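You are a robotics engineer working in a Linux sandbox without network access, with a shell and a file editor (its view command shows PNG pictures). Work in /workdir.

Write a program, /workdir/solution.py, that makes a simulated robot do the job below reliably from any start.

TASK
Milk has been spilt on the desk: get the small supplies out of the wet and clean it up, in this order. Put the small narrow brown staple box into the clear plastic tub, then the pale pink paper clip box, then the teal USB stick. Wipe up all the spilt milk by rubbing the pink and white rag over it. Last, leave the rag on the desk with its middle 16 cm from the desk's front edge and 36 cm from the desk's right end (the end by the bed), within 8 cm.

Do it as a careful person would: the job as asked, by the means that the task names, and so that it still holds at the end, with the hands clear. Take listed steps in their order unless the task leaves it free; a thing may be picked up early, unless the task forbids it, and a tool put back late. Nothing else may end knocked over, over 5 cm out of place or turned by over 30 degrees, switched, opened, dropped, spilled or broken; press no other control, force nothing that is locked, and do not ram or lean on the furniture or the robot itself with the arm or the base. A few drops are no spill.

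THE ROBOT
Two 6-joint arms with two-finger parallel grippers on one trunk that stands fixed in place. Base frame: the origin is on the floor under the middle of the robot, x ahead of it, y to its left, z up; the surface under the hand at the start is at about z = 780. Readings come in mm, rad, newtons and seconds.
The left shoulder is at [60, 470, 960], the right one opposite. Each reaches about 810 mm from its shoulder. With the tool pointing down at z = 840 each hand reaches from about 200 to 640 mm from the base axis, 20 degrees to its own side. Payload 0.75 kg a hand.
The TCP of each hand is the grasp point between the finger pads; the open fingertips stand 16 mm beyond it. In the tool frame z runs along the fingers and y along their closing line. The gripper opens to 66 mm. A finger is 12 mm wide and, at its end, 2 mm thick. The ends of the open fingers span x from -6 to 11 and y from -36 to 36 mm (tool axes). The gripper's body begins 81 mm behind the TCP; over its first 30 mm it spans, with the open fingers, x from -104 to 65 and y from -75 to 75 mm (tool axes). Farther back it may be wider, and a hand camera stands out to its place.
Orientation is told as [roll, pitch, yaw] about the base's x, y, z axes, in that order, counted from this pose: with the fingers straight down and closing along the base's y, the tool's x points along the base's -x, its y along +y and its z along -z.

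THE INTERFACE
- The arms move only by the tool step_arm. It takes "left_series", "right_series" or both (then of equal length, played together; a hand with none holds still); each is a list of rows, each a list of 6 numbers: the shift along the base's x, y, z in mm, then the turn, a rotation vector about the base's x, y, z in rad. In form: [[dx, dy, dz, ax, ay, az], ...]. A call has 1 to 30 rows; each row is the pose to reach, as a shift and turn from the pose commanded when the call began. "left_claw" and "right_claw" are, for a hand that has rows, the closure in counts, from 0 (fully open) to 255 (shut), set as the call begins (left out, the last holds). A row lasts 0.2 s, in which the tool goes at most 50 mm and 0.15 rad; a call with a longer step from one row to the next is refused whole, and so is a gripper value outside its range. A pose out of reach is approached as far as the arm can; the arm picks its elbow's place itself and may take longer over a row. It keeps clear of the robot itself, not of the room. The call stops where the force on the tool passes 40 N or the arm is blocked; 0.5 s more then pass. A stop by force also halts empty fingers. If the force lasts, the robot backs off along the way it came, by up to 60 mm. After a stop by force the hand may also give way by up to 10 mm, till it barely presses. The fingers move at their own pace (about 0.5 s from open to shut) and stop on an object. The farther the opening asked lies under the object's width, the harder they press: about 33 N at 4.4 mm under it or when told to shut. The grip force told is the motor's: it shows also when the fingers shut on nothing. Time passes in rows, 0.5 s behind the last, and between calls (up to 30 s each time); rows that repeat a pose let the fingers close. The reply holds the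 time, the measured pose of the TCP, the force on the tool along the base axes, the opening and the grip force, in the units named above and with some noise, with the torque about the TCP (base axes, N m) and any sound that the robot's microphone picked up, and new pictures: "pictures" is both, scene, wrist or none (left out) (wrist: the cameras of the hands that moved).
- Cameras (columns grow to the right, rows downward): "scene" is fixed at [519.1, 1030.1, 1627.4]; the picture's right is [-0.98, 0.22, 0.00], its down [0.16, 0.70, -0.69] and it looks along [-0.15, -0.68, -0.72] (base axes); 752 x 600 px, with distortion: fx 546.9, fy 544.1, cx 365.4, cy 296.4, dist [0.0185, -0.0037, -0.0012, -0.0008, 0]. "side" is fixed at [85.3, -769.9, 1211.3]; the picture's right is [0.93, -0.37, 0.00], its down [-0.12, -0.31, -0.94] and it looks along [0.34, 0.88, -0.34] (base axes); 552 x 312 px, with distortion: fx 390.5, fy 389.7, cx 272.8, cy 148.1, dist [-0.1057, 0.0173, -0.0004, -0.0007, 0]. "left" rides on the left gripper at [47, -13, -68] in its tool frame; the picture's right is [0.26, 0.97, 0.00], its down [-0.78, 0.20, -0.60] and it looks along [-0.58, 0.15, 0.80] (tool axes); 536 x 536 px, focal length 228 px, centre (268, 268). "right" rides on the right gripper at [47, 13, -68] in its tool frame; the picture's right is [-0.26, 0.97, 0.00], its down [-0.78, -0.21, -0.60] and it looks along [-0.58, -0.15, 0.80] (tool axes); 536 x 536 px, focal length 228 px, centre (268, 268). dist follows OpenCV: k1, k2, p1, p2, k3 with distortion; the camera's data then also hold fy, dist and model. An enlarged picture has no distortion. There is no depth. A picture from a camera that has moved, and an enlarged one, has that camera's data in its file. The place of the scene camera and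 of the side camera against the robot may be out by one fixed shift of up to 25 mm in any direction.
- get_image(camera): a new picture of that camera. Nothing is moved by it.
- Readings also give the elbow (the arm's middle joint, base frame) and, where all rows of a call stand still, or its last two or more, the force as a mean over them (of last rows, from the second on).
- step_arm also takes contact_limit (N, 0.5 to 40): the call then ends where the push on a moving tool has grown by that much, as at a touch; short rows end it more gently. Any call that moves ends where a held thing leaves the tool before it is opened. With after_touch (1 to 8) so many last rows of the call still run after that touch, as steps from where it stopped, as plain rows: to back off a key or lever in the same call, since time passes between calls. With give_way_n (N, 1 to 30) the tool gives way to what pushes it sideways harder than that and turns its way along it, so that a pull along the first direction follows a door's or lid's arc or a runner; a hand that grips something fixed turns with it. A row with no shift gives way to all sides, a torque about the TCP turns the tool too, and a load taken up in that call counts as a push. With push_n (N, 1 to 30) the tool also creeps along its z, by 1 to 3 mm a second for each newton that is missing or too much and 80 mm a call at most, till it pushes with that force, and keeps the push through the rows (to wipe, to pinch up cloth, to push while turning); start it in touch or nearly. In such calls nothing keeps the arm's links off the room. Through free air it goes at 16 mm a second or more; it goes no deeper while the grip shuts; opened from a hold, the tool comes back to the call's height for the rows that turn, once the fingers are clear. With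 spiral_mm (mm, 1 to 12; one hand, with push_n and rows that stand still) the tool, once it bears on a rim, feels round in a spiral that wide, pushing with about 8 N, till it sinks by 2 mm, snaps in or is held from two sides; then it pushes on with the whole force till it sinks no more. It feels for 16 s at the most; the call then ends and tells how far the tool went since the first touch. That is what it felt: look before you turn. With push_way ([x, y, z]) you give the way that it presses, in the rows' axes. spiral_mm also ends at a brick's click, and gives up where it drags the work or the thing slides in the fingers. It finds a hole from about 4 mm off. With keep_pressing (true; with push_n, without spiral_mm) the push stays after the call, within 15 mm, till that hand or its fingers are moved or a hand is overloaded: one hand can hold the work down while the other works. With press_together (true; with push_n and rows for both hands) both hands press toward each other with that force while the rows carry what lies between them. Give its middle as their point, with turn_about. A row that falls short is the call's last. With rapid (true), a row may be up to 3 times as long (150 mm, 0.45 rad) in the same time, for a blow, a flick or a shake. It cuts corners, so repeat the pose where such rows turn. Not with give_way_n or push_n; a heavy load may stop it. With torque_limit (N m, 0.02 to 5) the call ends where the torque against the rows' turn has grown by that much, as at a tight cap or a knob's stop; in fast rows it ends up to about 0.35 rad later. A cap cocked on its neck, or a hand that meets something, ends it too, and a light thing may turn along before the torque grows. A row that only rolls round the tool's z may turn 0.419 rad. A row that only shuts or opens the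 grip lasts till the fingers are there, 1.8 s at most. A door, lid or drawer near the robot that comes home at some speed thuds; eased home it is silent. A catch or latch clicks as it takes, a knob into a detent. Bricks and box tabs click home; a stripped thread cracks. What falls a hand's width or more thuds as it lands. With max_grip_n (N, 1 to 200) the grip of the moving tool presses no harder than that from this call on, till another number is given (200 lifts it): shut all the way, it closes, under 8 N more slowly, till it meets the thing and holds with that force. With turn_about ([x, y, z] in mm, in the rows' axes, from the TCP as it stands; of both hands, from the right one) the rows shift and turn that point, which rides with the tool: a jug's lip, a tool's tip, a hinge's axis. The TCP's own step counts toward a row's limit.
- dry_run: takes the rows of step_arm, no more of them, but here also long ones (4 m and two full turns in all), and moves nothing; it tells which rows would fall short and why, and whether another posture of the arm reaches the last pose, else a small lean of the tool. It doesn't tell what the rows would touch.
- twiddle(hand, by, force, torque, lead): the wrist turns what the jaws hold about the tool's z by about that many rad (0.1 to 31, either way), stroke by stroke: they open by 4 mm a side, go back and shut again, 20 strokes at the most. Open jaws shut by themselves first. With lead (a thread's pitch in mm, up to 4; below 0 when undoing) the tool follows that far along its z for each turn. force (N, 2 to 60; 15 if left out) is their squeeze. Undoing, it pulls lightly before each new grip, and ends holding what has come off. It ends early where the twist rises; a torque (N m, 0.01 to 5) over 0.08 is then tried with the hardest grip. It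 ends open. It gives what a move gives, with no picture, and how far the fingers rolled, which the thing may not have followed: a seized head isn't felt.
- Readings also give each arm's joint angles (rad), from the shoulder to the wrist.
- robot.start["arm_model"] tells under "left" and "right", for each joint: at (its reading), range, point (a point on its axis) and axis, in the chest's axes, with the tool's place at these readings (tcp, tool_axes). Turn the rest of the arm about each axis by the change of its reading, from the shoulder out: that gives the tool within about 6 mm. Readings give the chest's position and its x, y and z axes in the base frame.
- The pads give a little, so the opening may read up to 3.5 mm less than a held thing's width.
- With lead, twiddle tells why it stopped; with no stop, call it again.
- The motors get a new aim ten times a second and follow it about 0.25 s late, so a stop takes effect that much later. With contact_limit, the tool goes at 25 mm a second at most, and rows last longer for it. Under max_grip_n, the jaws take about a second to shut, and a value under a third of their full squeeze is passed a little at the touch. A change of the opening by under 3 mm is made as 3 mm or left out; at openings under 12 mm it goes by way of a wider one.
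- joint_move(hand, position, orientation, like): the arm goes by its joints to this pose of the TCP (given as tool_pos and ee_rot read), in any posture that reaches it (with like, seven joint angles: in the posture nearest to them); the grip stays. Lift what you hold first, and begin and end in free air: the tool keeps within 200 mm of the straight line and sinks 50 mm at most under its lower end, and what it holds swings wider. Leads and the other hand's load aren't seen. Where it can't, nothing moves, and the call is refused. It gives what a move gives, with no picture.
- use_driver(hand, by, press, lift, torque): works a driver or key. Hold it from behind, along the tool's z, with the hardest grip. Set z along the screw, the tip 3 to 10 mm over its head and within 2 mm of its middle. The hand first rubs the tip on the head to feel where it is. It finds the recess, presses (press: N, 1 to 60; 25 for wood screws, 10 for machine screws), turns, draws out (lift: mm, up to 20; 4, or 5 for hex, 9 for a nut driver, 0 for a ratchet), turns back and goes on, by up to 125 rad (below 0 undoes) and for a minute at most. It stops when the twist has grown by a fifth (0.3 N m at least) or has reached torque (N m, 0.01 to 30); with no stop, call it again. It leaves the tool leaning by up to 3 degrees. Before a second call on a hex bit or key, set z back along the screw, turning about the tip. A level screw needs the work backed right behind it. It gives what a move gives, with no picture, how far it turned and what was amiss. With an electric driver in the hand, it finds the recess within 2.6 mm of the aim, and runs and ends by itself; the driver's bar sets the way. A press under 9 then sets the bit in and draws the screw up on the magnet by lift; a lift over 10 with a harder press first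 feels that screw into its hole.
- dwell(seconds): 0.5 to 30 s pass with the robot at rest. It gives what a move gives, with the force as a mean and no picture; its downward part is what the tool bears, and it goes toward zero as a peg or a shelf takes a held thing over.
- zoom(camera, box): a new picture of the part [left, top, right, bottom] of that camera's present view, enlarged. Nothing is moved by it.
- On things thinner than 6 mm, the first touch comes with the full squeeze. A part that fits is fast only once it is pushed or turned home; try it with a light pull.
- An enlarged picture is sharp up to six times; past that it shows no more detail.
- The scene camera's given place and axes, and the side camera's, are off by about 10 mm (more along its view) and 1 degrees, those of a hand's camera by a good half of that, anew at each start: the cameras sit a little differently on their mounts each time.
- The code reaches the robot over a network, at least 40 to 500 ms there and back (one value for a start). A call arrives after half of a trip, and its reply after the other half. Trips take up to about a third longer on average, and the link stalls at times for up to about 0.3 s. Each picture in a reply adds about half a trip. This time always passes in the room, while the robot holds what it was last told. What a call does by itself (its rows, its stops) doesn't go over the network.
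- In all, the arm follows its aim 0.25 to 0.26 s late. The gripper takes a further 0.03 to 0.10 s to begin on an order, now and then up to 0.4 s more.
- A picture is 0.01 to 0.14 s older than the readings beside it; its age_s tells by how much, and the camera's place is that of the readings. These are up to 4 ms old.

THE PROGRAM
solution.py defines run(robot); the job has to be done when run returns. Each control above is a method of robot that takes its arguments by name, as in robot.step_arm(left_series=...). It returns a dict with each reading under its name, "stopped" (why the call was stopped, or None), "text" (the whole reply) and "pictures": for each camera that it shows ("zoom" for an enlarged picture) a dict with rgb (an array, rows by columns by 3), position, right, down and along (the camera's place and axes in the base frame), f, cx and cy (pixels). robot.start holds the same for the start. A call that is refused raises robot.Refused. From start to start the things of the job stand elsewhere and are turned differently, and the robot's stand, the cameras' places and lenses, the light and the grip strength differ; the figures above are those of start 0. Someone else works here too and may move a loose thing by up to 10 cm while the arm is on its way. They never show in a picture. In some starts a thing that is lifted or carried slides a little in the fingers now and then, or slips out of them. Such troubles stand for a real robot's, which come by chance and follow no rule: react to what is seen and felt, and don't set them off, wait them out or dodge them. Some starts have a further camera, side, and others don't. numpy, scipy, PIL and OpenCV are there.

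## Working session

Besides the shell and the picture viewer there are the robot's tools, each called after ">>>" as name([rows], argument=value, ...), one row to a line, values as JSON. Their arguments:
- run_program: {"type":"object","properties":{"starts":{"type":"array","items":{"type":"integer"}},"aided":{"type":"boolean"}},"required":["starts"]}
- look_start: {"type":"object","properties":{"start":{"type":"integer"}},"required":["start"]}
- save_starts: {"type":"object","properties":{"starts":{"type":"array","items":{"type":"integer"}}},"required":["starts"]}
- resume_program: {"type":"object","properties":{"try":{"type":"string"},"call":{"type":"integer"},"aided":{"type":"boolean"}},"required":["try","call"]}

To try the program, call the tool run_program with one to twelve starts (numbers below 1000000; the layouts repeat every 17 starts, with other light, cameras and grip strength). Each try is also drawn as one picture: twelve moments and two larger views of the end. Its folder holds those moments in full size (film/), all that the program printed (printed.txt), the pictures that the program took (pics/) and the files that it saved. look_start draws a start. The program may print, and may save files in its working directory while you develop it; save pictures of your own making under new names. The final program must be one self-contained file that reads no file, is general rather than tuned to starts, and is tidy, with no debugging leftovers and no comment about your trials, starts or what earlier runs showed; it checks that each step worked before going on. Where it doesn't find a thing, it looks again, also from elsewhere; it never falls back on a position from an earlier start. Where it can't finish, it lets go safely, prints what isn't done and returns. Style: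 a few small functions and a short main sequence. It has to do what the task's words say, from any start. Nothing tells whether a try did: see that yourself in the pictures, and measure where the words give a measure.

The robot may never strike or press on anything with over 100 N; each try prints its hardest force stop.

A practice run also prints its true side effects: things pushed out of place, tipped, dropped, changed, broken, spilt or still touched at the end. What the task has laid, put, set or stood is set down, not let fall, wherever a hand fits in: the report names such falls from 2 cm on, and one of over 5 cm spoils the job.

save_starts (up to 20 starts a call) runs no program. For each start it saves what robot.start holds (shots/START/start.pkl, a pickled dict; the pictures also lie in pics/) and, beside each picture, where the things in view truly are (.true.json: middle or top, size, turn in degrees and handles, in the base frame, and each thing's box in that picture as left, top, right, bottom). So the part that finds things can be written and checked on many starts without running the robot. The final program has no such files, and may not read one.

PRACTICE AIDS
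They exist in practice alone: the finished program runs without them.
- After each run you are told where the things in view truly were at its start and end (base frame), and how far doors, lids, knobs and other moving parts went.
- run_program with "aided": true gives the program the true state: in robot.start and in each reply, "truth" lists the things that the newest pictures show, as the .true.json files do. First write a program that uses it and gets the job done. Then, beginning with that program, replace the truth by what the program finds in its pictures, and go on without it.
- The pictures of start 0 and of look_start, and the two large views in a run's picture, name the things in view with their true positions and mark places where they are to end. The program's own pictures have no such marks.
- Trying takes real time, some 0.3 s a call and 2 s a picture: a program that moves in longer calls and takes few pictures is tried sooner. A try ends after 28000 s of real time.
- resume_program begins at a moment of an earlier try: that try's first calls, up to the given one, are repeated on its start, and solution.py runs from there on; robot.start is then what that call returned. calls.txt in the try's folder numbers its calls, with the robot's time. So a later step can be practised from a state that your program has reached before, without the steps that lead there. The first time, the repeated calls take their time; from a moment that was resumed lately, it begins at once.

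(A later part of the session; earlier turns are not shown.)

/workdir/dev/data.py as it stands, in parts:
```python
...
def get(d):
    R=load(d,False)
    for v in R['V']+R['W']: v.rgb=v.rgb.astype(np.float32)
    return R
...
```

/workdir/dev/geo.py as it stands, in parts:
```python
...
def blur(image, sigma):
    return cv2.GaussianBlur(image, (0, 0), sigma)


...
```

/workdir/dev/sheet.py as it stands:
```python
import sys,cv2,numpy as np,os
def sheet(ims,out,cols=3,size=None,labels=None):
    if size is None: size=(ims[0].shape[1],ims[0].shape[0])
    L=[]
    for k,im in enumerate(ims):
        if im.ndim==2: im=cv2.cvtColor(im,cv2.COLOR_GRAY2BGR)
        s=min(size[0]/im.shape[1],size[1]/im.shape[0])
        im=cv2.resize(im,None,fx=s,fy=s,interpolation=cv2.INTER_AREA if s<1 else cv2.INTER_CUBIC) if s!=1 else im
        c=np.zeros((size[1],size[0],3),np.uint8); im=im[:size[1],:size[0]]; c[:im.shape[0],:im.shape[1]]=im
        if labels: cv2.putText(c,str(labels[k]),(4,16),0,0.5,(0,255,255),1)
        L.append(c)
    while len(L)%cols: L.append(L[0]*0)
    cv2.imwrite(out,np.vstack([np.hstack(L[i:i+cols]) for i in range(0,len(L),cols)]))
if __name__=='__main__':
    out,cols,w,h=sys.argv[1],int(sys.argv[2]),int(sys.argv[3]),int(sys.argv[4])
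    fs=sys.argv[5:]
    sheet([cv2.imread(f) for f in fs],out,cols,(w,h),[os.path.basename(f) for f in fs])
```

View /workdir/view/a.png

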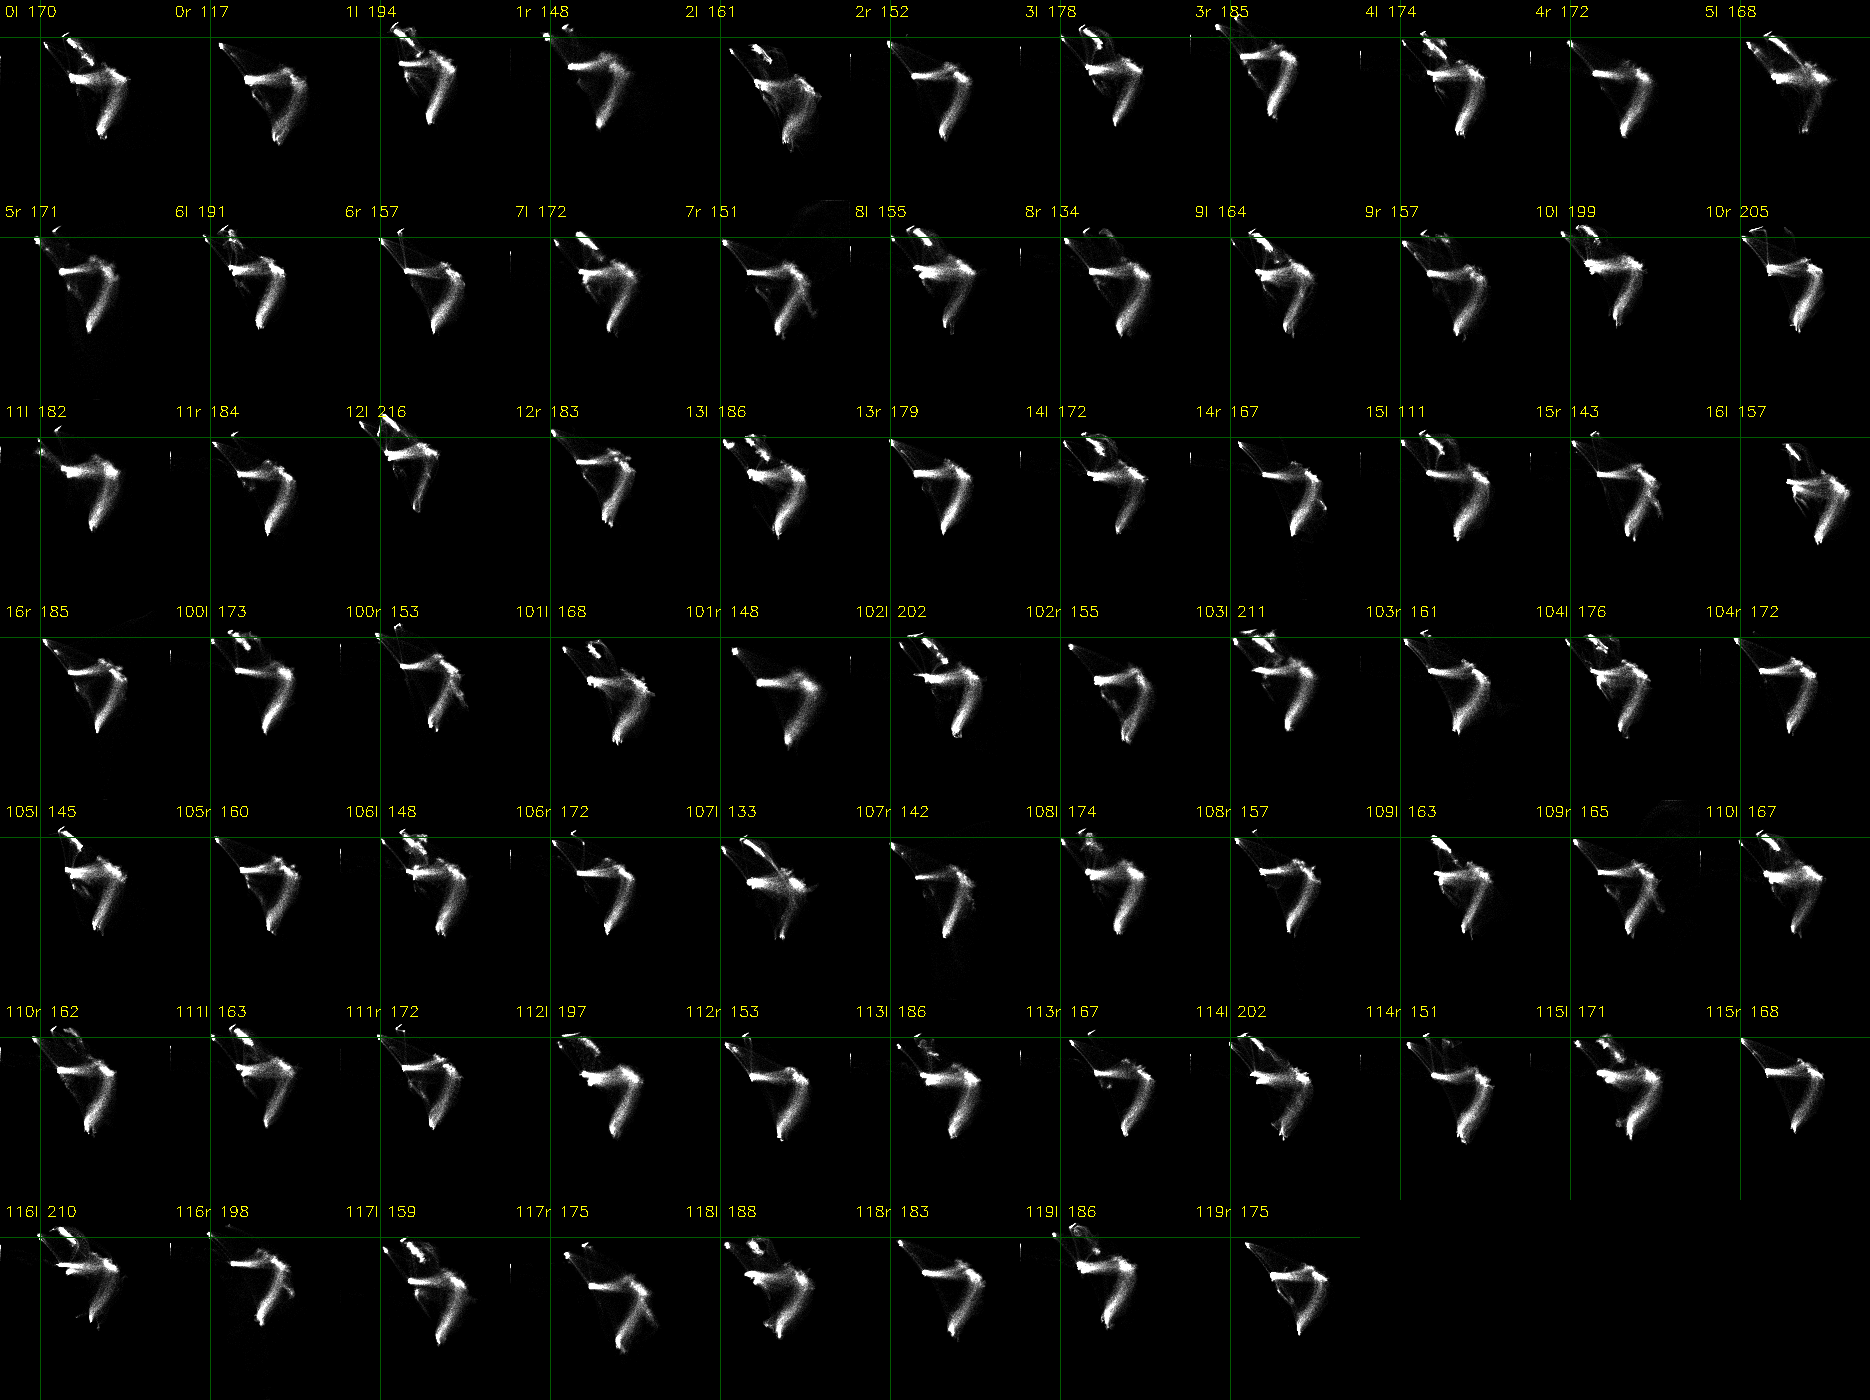

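View /workdir/view/b.png

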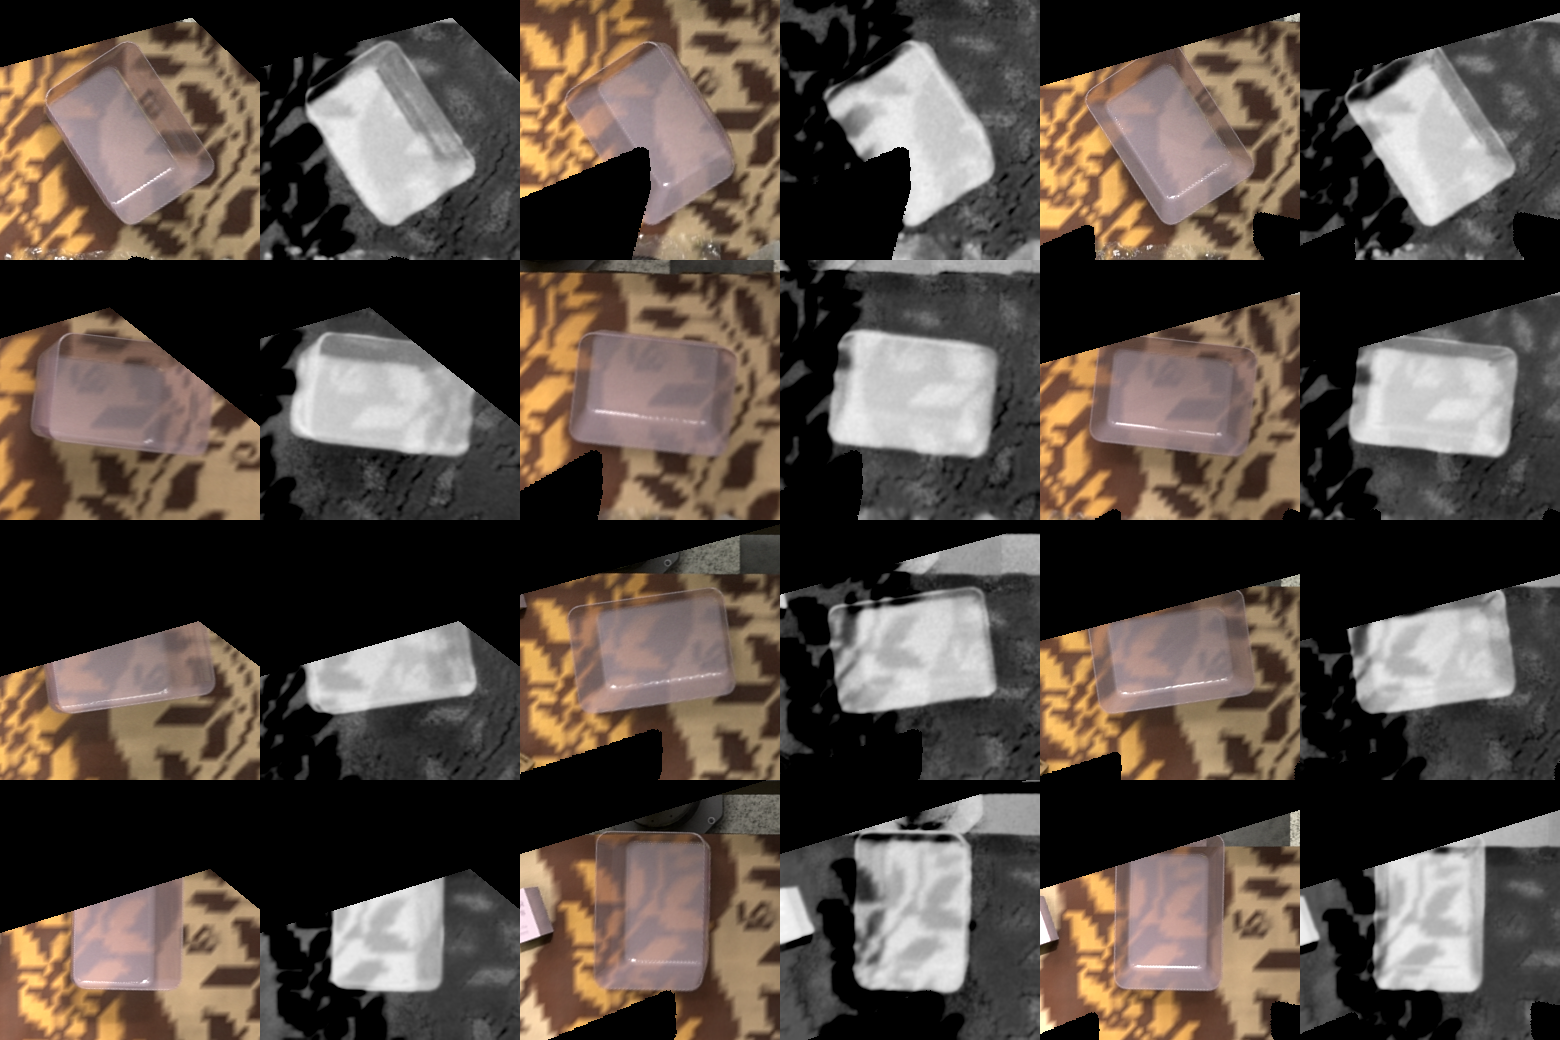

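```bash
cd /workdir; cat > dev/det.py <<'EOF'
from collections import namedtuple
from geo import *

# ---------------------------------------------------------------- finding things by colour and outline

Tones = namedtuple("Tones", "red yellow light")             # red and yellow are zero for the cloth's beige
Thing = namedtuple("Thing", "name colour sizes")            # sizes: length, width, height as it may lie
Spot = namedtuple("Spot", "place yaw size score")           # yaw: the direction of its length


def ramp(value, zero, one):
    return np.clip((value - zero) / (one - zero), 0, 1)


def ratios(rgb):
    logs = np.log(rgb + 4)
    return logs[..., 0] - logs[..., 1], logs[..., 1] - logs[..., 2]


def beige_of(views):
    """The colour ratios of the desk cloth's beige in one camera's views."""
    pixels = np.concatenate([flat[valid] for flat, valid in (view.plan(area=STRIP, image=blur(view.rgb, 1)) for view in views)])
    red, yellow = ratios(pixels[pixels[:, 1] > np.median(pixels[:, 1])])
    counts = np.histogram2d(red, yellow, 40, [(0.0, 0.4), (0.06, 0.46)])[0]
    return np.unravel_index(blur(counts, 1.5).argmax(), counts.shape) * np.array(0.01) + (0.005, 0.065)


def tones_of(view, beige):
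    rgb = blur(view.rgb, 0.8)
    red, yellow = ratios(rgb)
    tones = Tones(red - np.float32(beige[0]), yellow - np.float32(beige[1]), rgb[..., 0])
    lit = tones.light[(cloth(tones) > 0.5) & (tones.yellow < 0.5) & (view.free > 0)]
    return tones._replace(light=tones.light / np.float32(np.percentile(lit, 90) if lit.size else 255))


def cloth(t):
    return ramp(t.red, -0.09, -0.04) * ramp(t.yellow + 0.25 * np.minimum(t.red, 0.25), -0.10, -0.04)


def tan(t):
    return (ramp(t.yellow, 0.04, 0.09) * ramp(t.yellow, 0.33, 0.26) * ramp(t.red - 0.4 * t.yellow, 0.08, 0.04)
            * ramp(t.red - 0.4 * t.yellow, -0.09, -0.04) * ramp(t.light, 0.1, 0.6))


def pale_pink(t):
    return ramp(t.yellow, -0.14, -0.21) * ramp(t.red, -0.10, -0.06) * ramp(t.red, 0.12, 0.05) * ramp(t.light, 0.45, 0.9)


def teal(t):
    return ramp(t.red, -0.5, -0.8) * ramp(t.yellow, -0.3, -0.2)


def lilac(t):
    return ramp(t.yellow, -0.04, -0.16) * ramp(t.red, -0.10, -0.05) * ramp(t.red, 0.3, 0.2)


STRIP = (230, 530, -380, 500)
STAPLES = Thing("staple box", tan, ((62, 15, 26), (62, 26, 15)))
CLIPS = Thing("paper clip box", pale_pink, ((58, 40, 22), (58, 22, 40)))
STICK = Thing("USB stick", teal, ((40, 18, 8),))
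TUB = Thing("tub", lilac, ((160, 110, 60),))


def evidence(views, colour, height, area, cell=1.0):
    """A plan at this height: 0.5 where the views show the colour, -0.5 where not, 0 where none sees."""
    plans = [view.plan(height, area, cell, colour(view.tones)) for view in views]
    return sum((flat - 0.5) * valid for flat, valid in plans) / np.maximum(sum(valid for _, valid in plans), 1)


def stencil(size, yaw, shift, margin, cell):
    """Weights that compare a rectangle with the band around it."""
    half = int((np.hypot(*size[:2]) / 2 + margin + 4) / cell)
    x, y = np.mgrid[-half:half + 1, -half:half + 1] * cell - np.reshape(shift, (2, 1, 1))
    out = np.maximum(abs(x * np.cos(yaw) + y * np.sin(yaw)) - size[0] / 2, abs(y * np.cos(yaw) - x * np.sin(yaw)) - size[1] / 2)
    inside = ramp(out, cell, -cell) * ramp(out, -3 * margin - cell, -3 * margin + cell)
    band = ramp(out, -cell, cell) * ramp(out, margin + cell, margin - cell)
    return np.float32(inside / inside.sum() - band / band.sum())


def best_spot(views, colour, size, area):
    cell, margin = (2.0, 10) if size[0] > 100 else (1.0, 5)
    plan = evidence(views, colour, size[2], area, cell).astype(np.float32)
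    peaks = [(*cv2.minMaxLoc(cv2.filter2D(plan, -1, stencil(size, yaw, (0, 0), margin, cell), borderType=cv2.BORDER_CONSTANT))[1::2], yaw)
             for yaw in np.radians(range(0, 180, 6))]
    _, (col, row), yaw = max(peaks)
    half = len(stencil(size, 0, (0, 0), margin, cell)) // 2
    patch = np.pad(plan, half)[row:row + 2 * half + 1, col:col + 2 * half + 1]
    fit = minimize(lambda q: -np.sum(patch * stencil(size, yaw + q[2] / 30, q[:2], margin, cell)), np.zeros(3), method="Nelder-Mead",
                   options={"initial_simplex": np.vstack([np.zeros(3), np.eye(3)]), "xatol": 0.1})
    return Spot(np.array([row, col]) * cell + (area[0], area[2]) + fit.x[:2], yaw + fit.x[2] / 30, size, -fit.fun)
EOF
cat > dev/t5.py <<'EOF'
import sys; sys.path.insert(0,'/workdir/dev')
from data import *
from det import *
import det
NM={'staple box':(STAPLES,0),'paper clip box':(CLIPS,90),'usb stick':(STICK,0),'clear tub':(TUB,90)}
A=(190,620,-250,560)
def test(views,T,n,area=A):
    th,off=NM[n]; t=T[n]
    s=best_spot(views,th.colour,th.sizes[0],area)
    # runner-up with the truth blanked
    ev=det.evidence
    def blank(v,c,h,a,cell=1.):
        p=ev(v,c,h,a,cell); x,y=np.ogrid[:p.shape[0],:p.shape[1]]
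        p[np.hypot(x*cell+a[0]-t['centre'][0],y*cell+a[2]-t['centre'][1])<np.hypot(*th.sizes[0][:2])/2+8]=-.5; return p
    det.evidence=blank; s2=best_spot(views,th.colour,th.sizes[0],area); det.evidence=ev
    return '%s %s %3.0f s%.2f/%.2f'%(n[:3],np.round(s.place-t['centre'][:2]).astype(int),(np.degrees(s.yaw)-t['yaw']-off+90)%180-90,s.score,s2.score)
if __name__=='__main__':
  for d in sorted(glob.glob('runs/005_*')):
    R=get(d); V=[v for v in R['V'] if v.hand!='scene']
    B={h:beige_of([v for v in V if v.hand==h]) for h in('left','right')}
    for v in V+R['W']: v.tones=tones_of(v,B[v.hand])
    t=time.time()
    print(d[-2:],' | '.join(test(V,R['T'],n) for n in NM),round(time.time()-t,1))
    out=[]
    for v,n in zip(R['W'],['clear tub']+[n for n in list(NM)[:3] for k in(0,1)]):
        T=dict(R['T']); T.update({t['name']:t for t in v.truth}); c=T[n]['centre']
        out.append(test([v],T,n,(c[0]-150,c[0]+150,c[1]-150,c[1]+150)))
    print('     ',' | '.join(out))
EOF
python3 dev/t5.py
```

```text
17 sta [ 2 -2]  -0 s0.53/0.37 | pap [ 1 -1]  -0 s0.85/0.15 | usb [1 5]   0 s0.87/0.18 | cle [ 4 -1]  -0 s0.65/0.16 2.9
      cle [13  5]   0 s0.66/0.13 | sta [ 2 -2]  -1 s0.78/0.24 | sta [ 2 -2]  -1 s0.75/0.25 | pap [ 1 -1]  -0 s0.90/0.25 | pap [ 1 -1]  -0 s0.87/0.24 | usb [1 5]   0 s0.88/0.26 | usb [1 5]   0 s0.90/0.25
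18 sta [1 1]  -1 s0.56/0.29 | pap [1 3]  -1 s0.74/0.14 | usb [ 0 10]   0 s0.86/0.18 | cle [4 2]  -1 s0.69/0.13 2.8
      cle [5 3]   0 s0.66/0.13 | sta [0 2]  -0 s0.77/0.25 | sta [0 2]  -1 s0.75/0.25 | pap [1 3]  -1 s0.91/0.25 | pap [1 3]  -0 s0.87/0.24 | usb [ 0 10]   0 s0.88/0.26 | usb [ 0 11]   0 s0.90/0.26
19 sta [-1  2]   0 s0.56/0.36 | pap [0 2]  -0 s0.90/0.19 | usb [-1  9]   0 s0.86/0.18 | cle [ 1 -1]   0 s0.74/0.14 2.8
      cle [2 1]  -1 s0.57/0.12 | sta [-1  2]   0 s0.85/0.29 | sta [-2  1]  -0 s0.65/0.27 | pap [-1  2]  -1 s0.91/0.24 | pap [0 2]  -1 s0.92/0.25 | usb [-1  9]   0 s0.87/0.26 | usb [-1 10]   0 s0.89/0.25
20 sta [2 0]  -1 s0.50/0.27 | pap [0 0]   0 s0.77/0.22 | usb [1 7]   0 s0.86/0.18 | cle [ 1 -2]   1 s0.70/0.16 2.8
      cle [ 2 -1]  -1 s0.67/0.13 | sta [2 0]  -1 s0.71/0.25 | sta [1 0]  -0 s0.67/0.25 | pap [0 0]   0 s0.86/0.24 | pap [0 0]   0 s0.87/0.23 | usb [1 7]   0 s0.88/0.26 | usb [1 7]   0 s0.90/0.25
21 sta [ 2 -1]   0 s0.56/0.32 | pap [-1 -3]   1 s0.75/0.15 | usb [1 3]   0 s0.83/0.17 | cle [-4 -5]   0 s0.65/0.12 2.8
      cle [-2 -5]   0 s0.66/0.13 | sta [ 1 -3]   0 s0.82/0.25 | sta [ 1 -3]  -0 s0.78/0.25 | pap [-1 -2]   1 s0.92/0.26 | pap [-1 -3]   1 s0.89/0.24 | usb [2 3]   0 s0.87/0.26 | usb [1 4]   0 s0.89/0.25
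22 sta [ 1 -3]  -1 s0.64/0.38 | pap [ 0 -3]  -0 s0.74/0.21 | usb [1 3]   0 s0.85/0.18 | cle [ 0 -4]  -0 s0.63/0.14 2.8
      cle [10 -6]  -0 s0.57/0.12 | sta [-1 -3]   0 s0.85/0.25 | sta [-9  4]   2 s0.50/0.25 | pap [ 0 -3]   0 s0.90/0.26 | pap [ 0 -3]  -0 s0.74/0.25 | usb [0 3]   0 s0.87/0.26 | usb [0 4]   0 s0.89/0.25
```

```bash
cd /workdir; ls; ls dev; cat dev/geo.py
```

```text
dev
pics
runs
shots
solution.py
start0
view
base1.py
data.py
det.py
geo.py
sheet.py
t1.py
t2.py
t3.py
t4.py
t5.py
import itertools

import cv2
import numpy as np
from scipy.ndimage import map_coordinates
from scipy.optimize import least_squares, minimize
from scipy.spatial.transform import Rotation

DESK = 780.0                            # height of the desk top; all lengths are in mm
AREA = (170, 730, -520, 560)            # x and y limits of the part of the desk that is mapped
DOWN = np.diag([-1.0, 1.0, -1.0])       # tool axes with the fingers straight down
OPEN = 66.0


# ---------------------------------------------------------------- poses and pictures

def pose_of(axes, place):
    pose = np.eye(4)
    pose[:3, :3], pose[:3, 3] = axes, place
    return pose


def moved(pose, step):
    """The pose after a shift and a turn about its own origin, both in base axes."""
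    return pose_of(Rotation.from_rotvec(step[3:]).as_matrix() @ pose[:3, :3], pose[:3, 3] + step[:3])


def step_between(start, end):
    turn = Rotation.from_matrix(end[:3, :3] @ start[:3, :3].T).as_rotvec()
    return np.r_[end[:3, 3] - start[:3, 3], turn]


def blur(image, sigma):
    return cv2.GaussianBlur(image, (0, 0), sigma)


def sample(image, pixels):
    return map_coordinates(image, [pixels[..., 1], pixels[..., 0]], order=1, mode="nearest")


def grown(mask, size):
    """The mask widened by size pixels, or narrowed if size is negative."""
    disc = cv2.getStructuringElement(cv2.MORPH_ELLIPSE, (2 * abs(size) + 1,) * 2)
    return (cv2.dilate if size > 0 else cv2.erode)(mask.astype(np.uint8), disc) > 0


def camera_pose(picture):
    axes = np.column_stack([picture["right"], picture["down"], picture["along"]])
    return pose_of(Rotation.from_matrix(axes).as_matrix(), picture["position"])


class View:
    """A picture, its camera's pose, and the mask of the pixels that no finger hides."""

    def __init__(self, picture, pose=None):
        self.lens = np.array([[picture["f"], 0, picture["cx"] - 0.5],
                              [0, picture.get("fy", picture["f"]), picture["cy"] - 0.5], [0, 0, 1]])
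        rgb = picture["rgb"]
        if "dist" in picture:
            rgb = cv2.undistort(rgb, self.lens, np.array(picture["dist"], float))
        self.rgb = rgb.astype(np.float32)
        self.free = np.zeros(rgb.shape[:2], np.uint8)
        self.free[2:-2, 2:-2] = 1
        self.pose = camera_pose(picture) if pose is None else pose
        self.doubt = np.r_[[8.0] * 3, [0.05] * 3]       # how far off the pose may be, mm and rad

    def project(self, points):
        seen = (points - self.pose[:3, 3]) @ self.pose[:3, :3] @ self.lens.T
        return seen[..., :2] / np.maximum(seen[..., 2:], 1e-3)

    def shows(self, points):
        return sample(self.free, self.project(points)) > 0

    def rays(self, places):
        """Directions, in the camera's own axes, of places (x, y) on the desk."""
        seen = (np.c_[places, np.full(len(places), DESK)] - self.pose[:3, 3]) @ self.pose[:3, :3]
        return seen / np.linalg.norm(seen, axis=1, keepdims=True)

    def plan(self, height=0.0, area=AREA, cell=1.0, image=None):
        """The picture laid out on the level plane at this height (rows along x), and where it is valid."""
        grid = np.array([[0, cell, area[0]], [cell, 0, area[2]], [0, 0, DESK + height]])
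        grid[:, 2] -= self.pose[:3, 3]
        warp = self.lens @ self.pose[:3, :3].T @ grid
        size = (int((area[3] - area[2]) / cell), int((area[1] - area[0]) / cell))
        image = self.rgb if image is None else image
        flat = cv2.warpPerspective(image, warp, size, flags=cv2.WARP_INVERSE_MAP | cv2.INTER_LINEAR)
        valid = cv2.warpPerspective(self.free, warp, size, flags=cv2.WARP_INVERSE_MAP | cv2.INTER_NEAREST)
        rows, cols = np.ogrid[:size[1], :size[0]]
        depth = warp[2, 0] * cols + warp[2, 1] * rows + warp[2, 2]
        lift = self.pose[2, 3] - DESK - height
        return flat, (valid > 0) & (depth > 0) & (depth < 2.5 * lift)


# ---------------------------------------------------------------- registering pictures on the desk's pattern

def matches(one, other, reach, patch, cell):
    """Places where the same bit of desk pattern lies in two plans, up to reach apart."""
    (a, a_valid), (b, b_valid) = one, other
    half, span = int(patch / cell / 2), int(reach / cell)
    inner = cv2.erode((a_valid & b_valid).astype(np.uint8), np.ones((2 * half + 1,) * 2), borderValue=0)
    corners = cv2.goodFeaturesToTrack(a, 120, 0.01, half * 0.7, mask=inner, blockSize=half)
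    b = cv2.copyMakeBorder(b, span, span, span, span, cv2.BORDER_CONSTANT)
    pairs = []
    for col, row in [] if corners is None else corners[:, 0].astype(int):
        window = b[row - half:row + half + 2 * span + 1, col - half:col + half + 2 * span + 1]
        fit = cv2.matchTemplate(window, a[row - half:row + half + 1, col - half:col + half + 1], cv2.TM_CCOEFF_NORMED)
        _, best, _, (j, i) = cv2.minMaxLoc(fit)
        if best > 0.75 and 0 < i < 2 * span and 0 < j < 2 * span:
            lines = np.array([fit[i - 1:i + 2, j], fit[i, j - 1:j + 2]])
            peak = (lines[:, 2] - lines[:, 0]) / (2 * (2 * best - lines[:, 0] - lines[:, 2]) + 1e-6)
            pairs.append([(row, col), np.array([row + i - span, col + j - span]) + peak])
    if len(pairs) < 8:
        return None
    pairs = np.array(pairs) * cell + (AREA[0], AREA[2])
    _, agree = cv2.findHomography(pairs[:, 0], pairs[:, 1], cv2.RANSAC, 1.5 * cell)
    return pairs[agree[:, 0] > 0] if agree is not None and agree.sum() >= 8 else None


def adjust(views, priors, links):
    """Moves the views' poses so that linked rays meet on the desk."""
    def misfit(steps):
        steps = steps.reshape(-1, 6)
        poses = {view: moved(prior, step * view.doubt) for view, prior, step in zip(views, priors, steps)}
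        errors = [steps.ravel()]
        for a, b, a_rays, b_rays, distance in links:
            at, bt = poses.get(a, a.pose), poses.get(b, b.pose)
            rays = b_rays @ bt[:3, :3].T
            seen = (bt[:3, 3] + rays * (DESK - bt[2, 3]) / rays[:, 2:] - at[:3, 3]) @ at[:3, :3]
            errors.append(((seen / np.linalg.norm(seen, axis=1, keepdims=True) - a_rays) * distance).ravel())
        return np.concatenate(errors)

    guess = np.ravel([step_between(prior, view.pose) / view.doubt for view, prior in zip(views, priors)])
    steps = least_squares(misfit, guess, loss="soft_l1", max_nfev=25).x.reshape(-1, 6)
    for view, prior, step in zip(views, priors, steps):
        view.pose = moved(prior, step * view.doubt)


def grey_plan(view, cell):
    flat, valid = view.plan(cell=cell, image=blur(view.rgb[..., 1], 0.8))
    return flat, valid


def register(views, fixed=(), reach=70):
    """Corrects the views' poses against each other and the fixed views. Returns the number of matches."""
    priors = [view.pose for view in views]
    for reach, patch, cell in ((reach, 44, 2), (8, 32, 1)):
        plans = {view: grey_plan(view, cell) for view in (*views, *fixed)}
        links = []
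        for a, b in (*itertools.combinations(views, 2), *itertools.product(views, fixed)):
            pairs = matches(plans[a], plans[b], reach, patch, cell)
            if pairs is not None:
                links.append((a, b, a.rays(pairs[:, 0]), b.rays(pairs[:, 1]), a.pose[2, 3] - DESK))
        if links:
            adjust(views, priors, links)
    return sum(len(link[2]) for link in links)


def desk_map(views):
    """The median of the views' plans, as the picture of a camera high above the desk."""
    plans = [view.plan() for view in views]
    stack = np.sort([np.where(valid, flat[..., 1] / np.median(flat[..., 1][valid]), np.inf) for flat, valid in plans], axis=0)
    count = np.isfinite(stack).sum(axis=0)
    middle = sum(np.take_along_axis(stack, np.maximum(k, 0)[None], 0)[0] for k in ((count - 1) // 2, count // 2))
    grey = np.where(count > 0, 40 * middle, 0)
    view = View({"rgb": np.dstack([grey] * 3), "f": 1000.0, "cx": 0.5, "cy": 0.5},
                pose_of([[0, 1, 0], [1, 0, 0], [0, 0, -1]], (AREA[0], AREA[2], DESK + 1000)))
    view.free &= count > 0
    return view


# ---------------------------------------------------------------- the fingers in the hand's picture

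def finger_edges(side, width, length=1.0):
    """Outer edge, tip and inner edge of a finger as its camera sees it, in the tool frame."""
    near, far = np.array([7.3, side * width / 2, 16]), np.array([-1.8, side * width / 2, 16])
    return np.array([near + np.array([5.8, side * 9.4, -25]) * length, near, far, far + np.array([-8.4, 0, -40]) * length])


def fit_mount(pictures, mount):
    """The camera's true pose in the tool frame, from where the open fingers lie in its pictures."""
    view = View(pictures[0])
    backdrop = np.max([blur(picture["rgb"].astype(np.float32) @ np.float32([2, 0, -1]), 0.8) for picture in pictures], axis=0)
    backdrop = blur(np.log(np.clip(backdrop, 25, 160)), 1.0)
    along = np.linspace(0.05, 0.95, 16)[:, None, None]

    def contrast(shift, gap):
        view.pose = moved(mount, np.r_[shift, 0, 0, 0])
        total = 0.0
        for side in (-1, 1):
            corners = view.project(finger_edges(side, OPEN))
            edges = np.diff(corners, axis=0)
            out = -side * gap * edges[:, ::-1] * (1, -1) / np.linalg.norm(edges, axis=1, keepdims=True)
            points = corners[:-1] + along * edges
            total += np.mean(sample(backdrop, points + out) - sample(backdrop, points - out))
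        return -total

    shift = min(itertools.product(range(-16, 17, 4), repeat=3), key=lambda shift: contrast(shift, 9))
    for gap in (8, 4, 2):
        simplex = shift + np.vstack([np.zeros(3), np.eye(3) * gap / 2])
        shift = minimize(contrast, shift, (gap,), "Nelder-Mead", options={"initial_simplex": simplex, "xatol": 0.05}).x
    return moved(mount, np.r_[shift, 0, 0, 0])


def mask_fingers(view, mount, width):
    """Takes the fingers, and what they hold when not open, out of a hand's view."""
    eye = View({"rgb": view.rgb, "f": view.lens[0, 0], "cx": view.lens[0, 2] + 0.5, "cy": view.lens[1, 2] + 0.5}, mount)
    hidden = np.zeros_like(view.free)
    for side in (-1, 1):
        outer, near, far, inner = eye.project(finger_edges(side, width))
        outline = [near + 10 * (outer - near), near, far, far + 10 * (inner - far)]
        cv2.fillPoly(hidden, [np.int32(outline + [(outline[0][0], outline[3][1])])], 1)
    view.free &= ~grown(hidden, 6)
```

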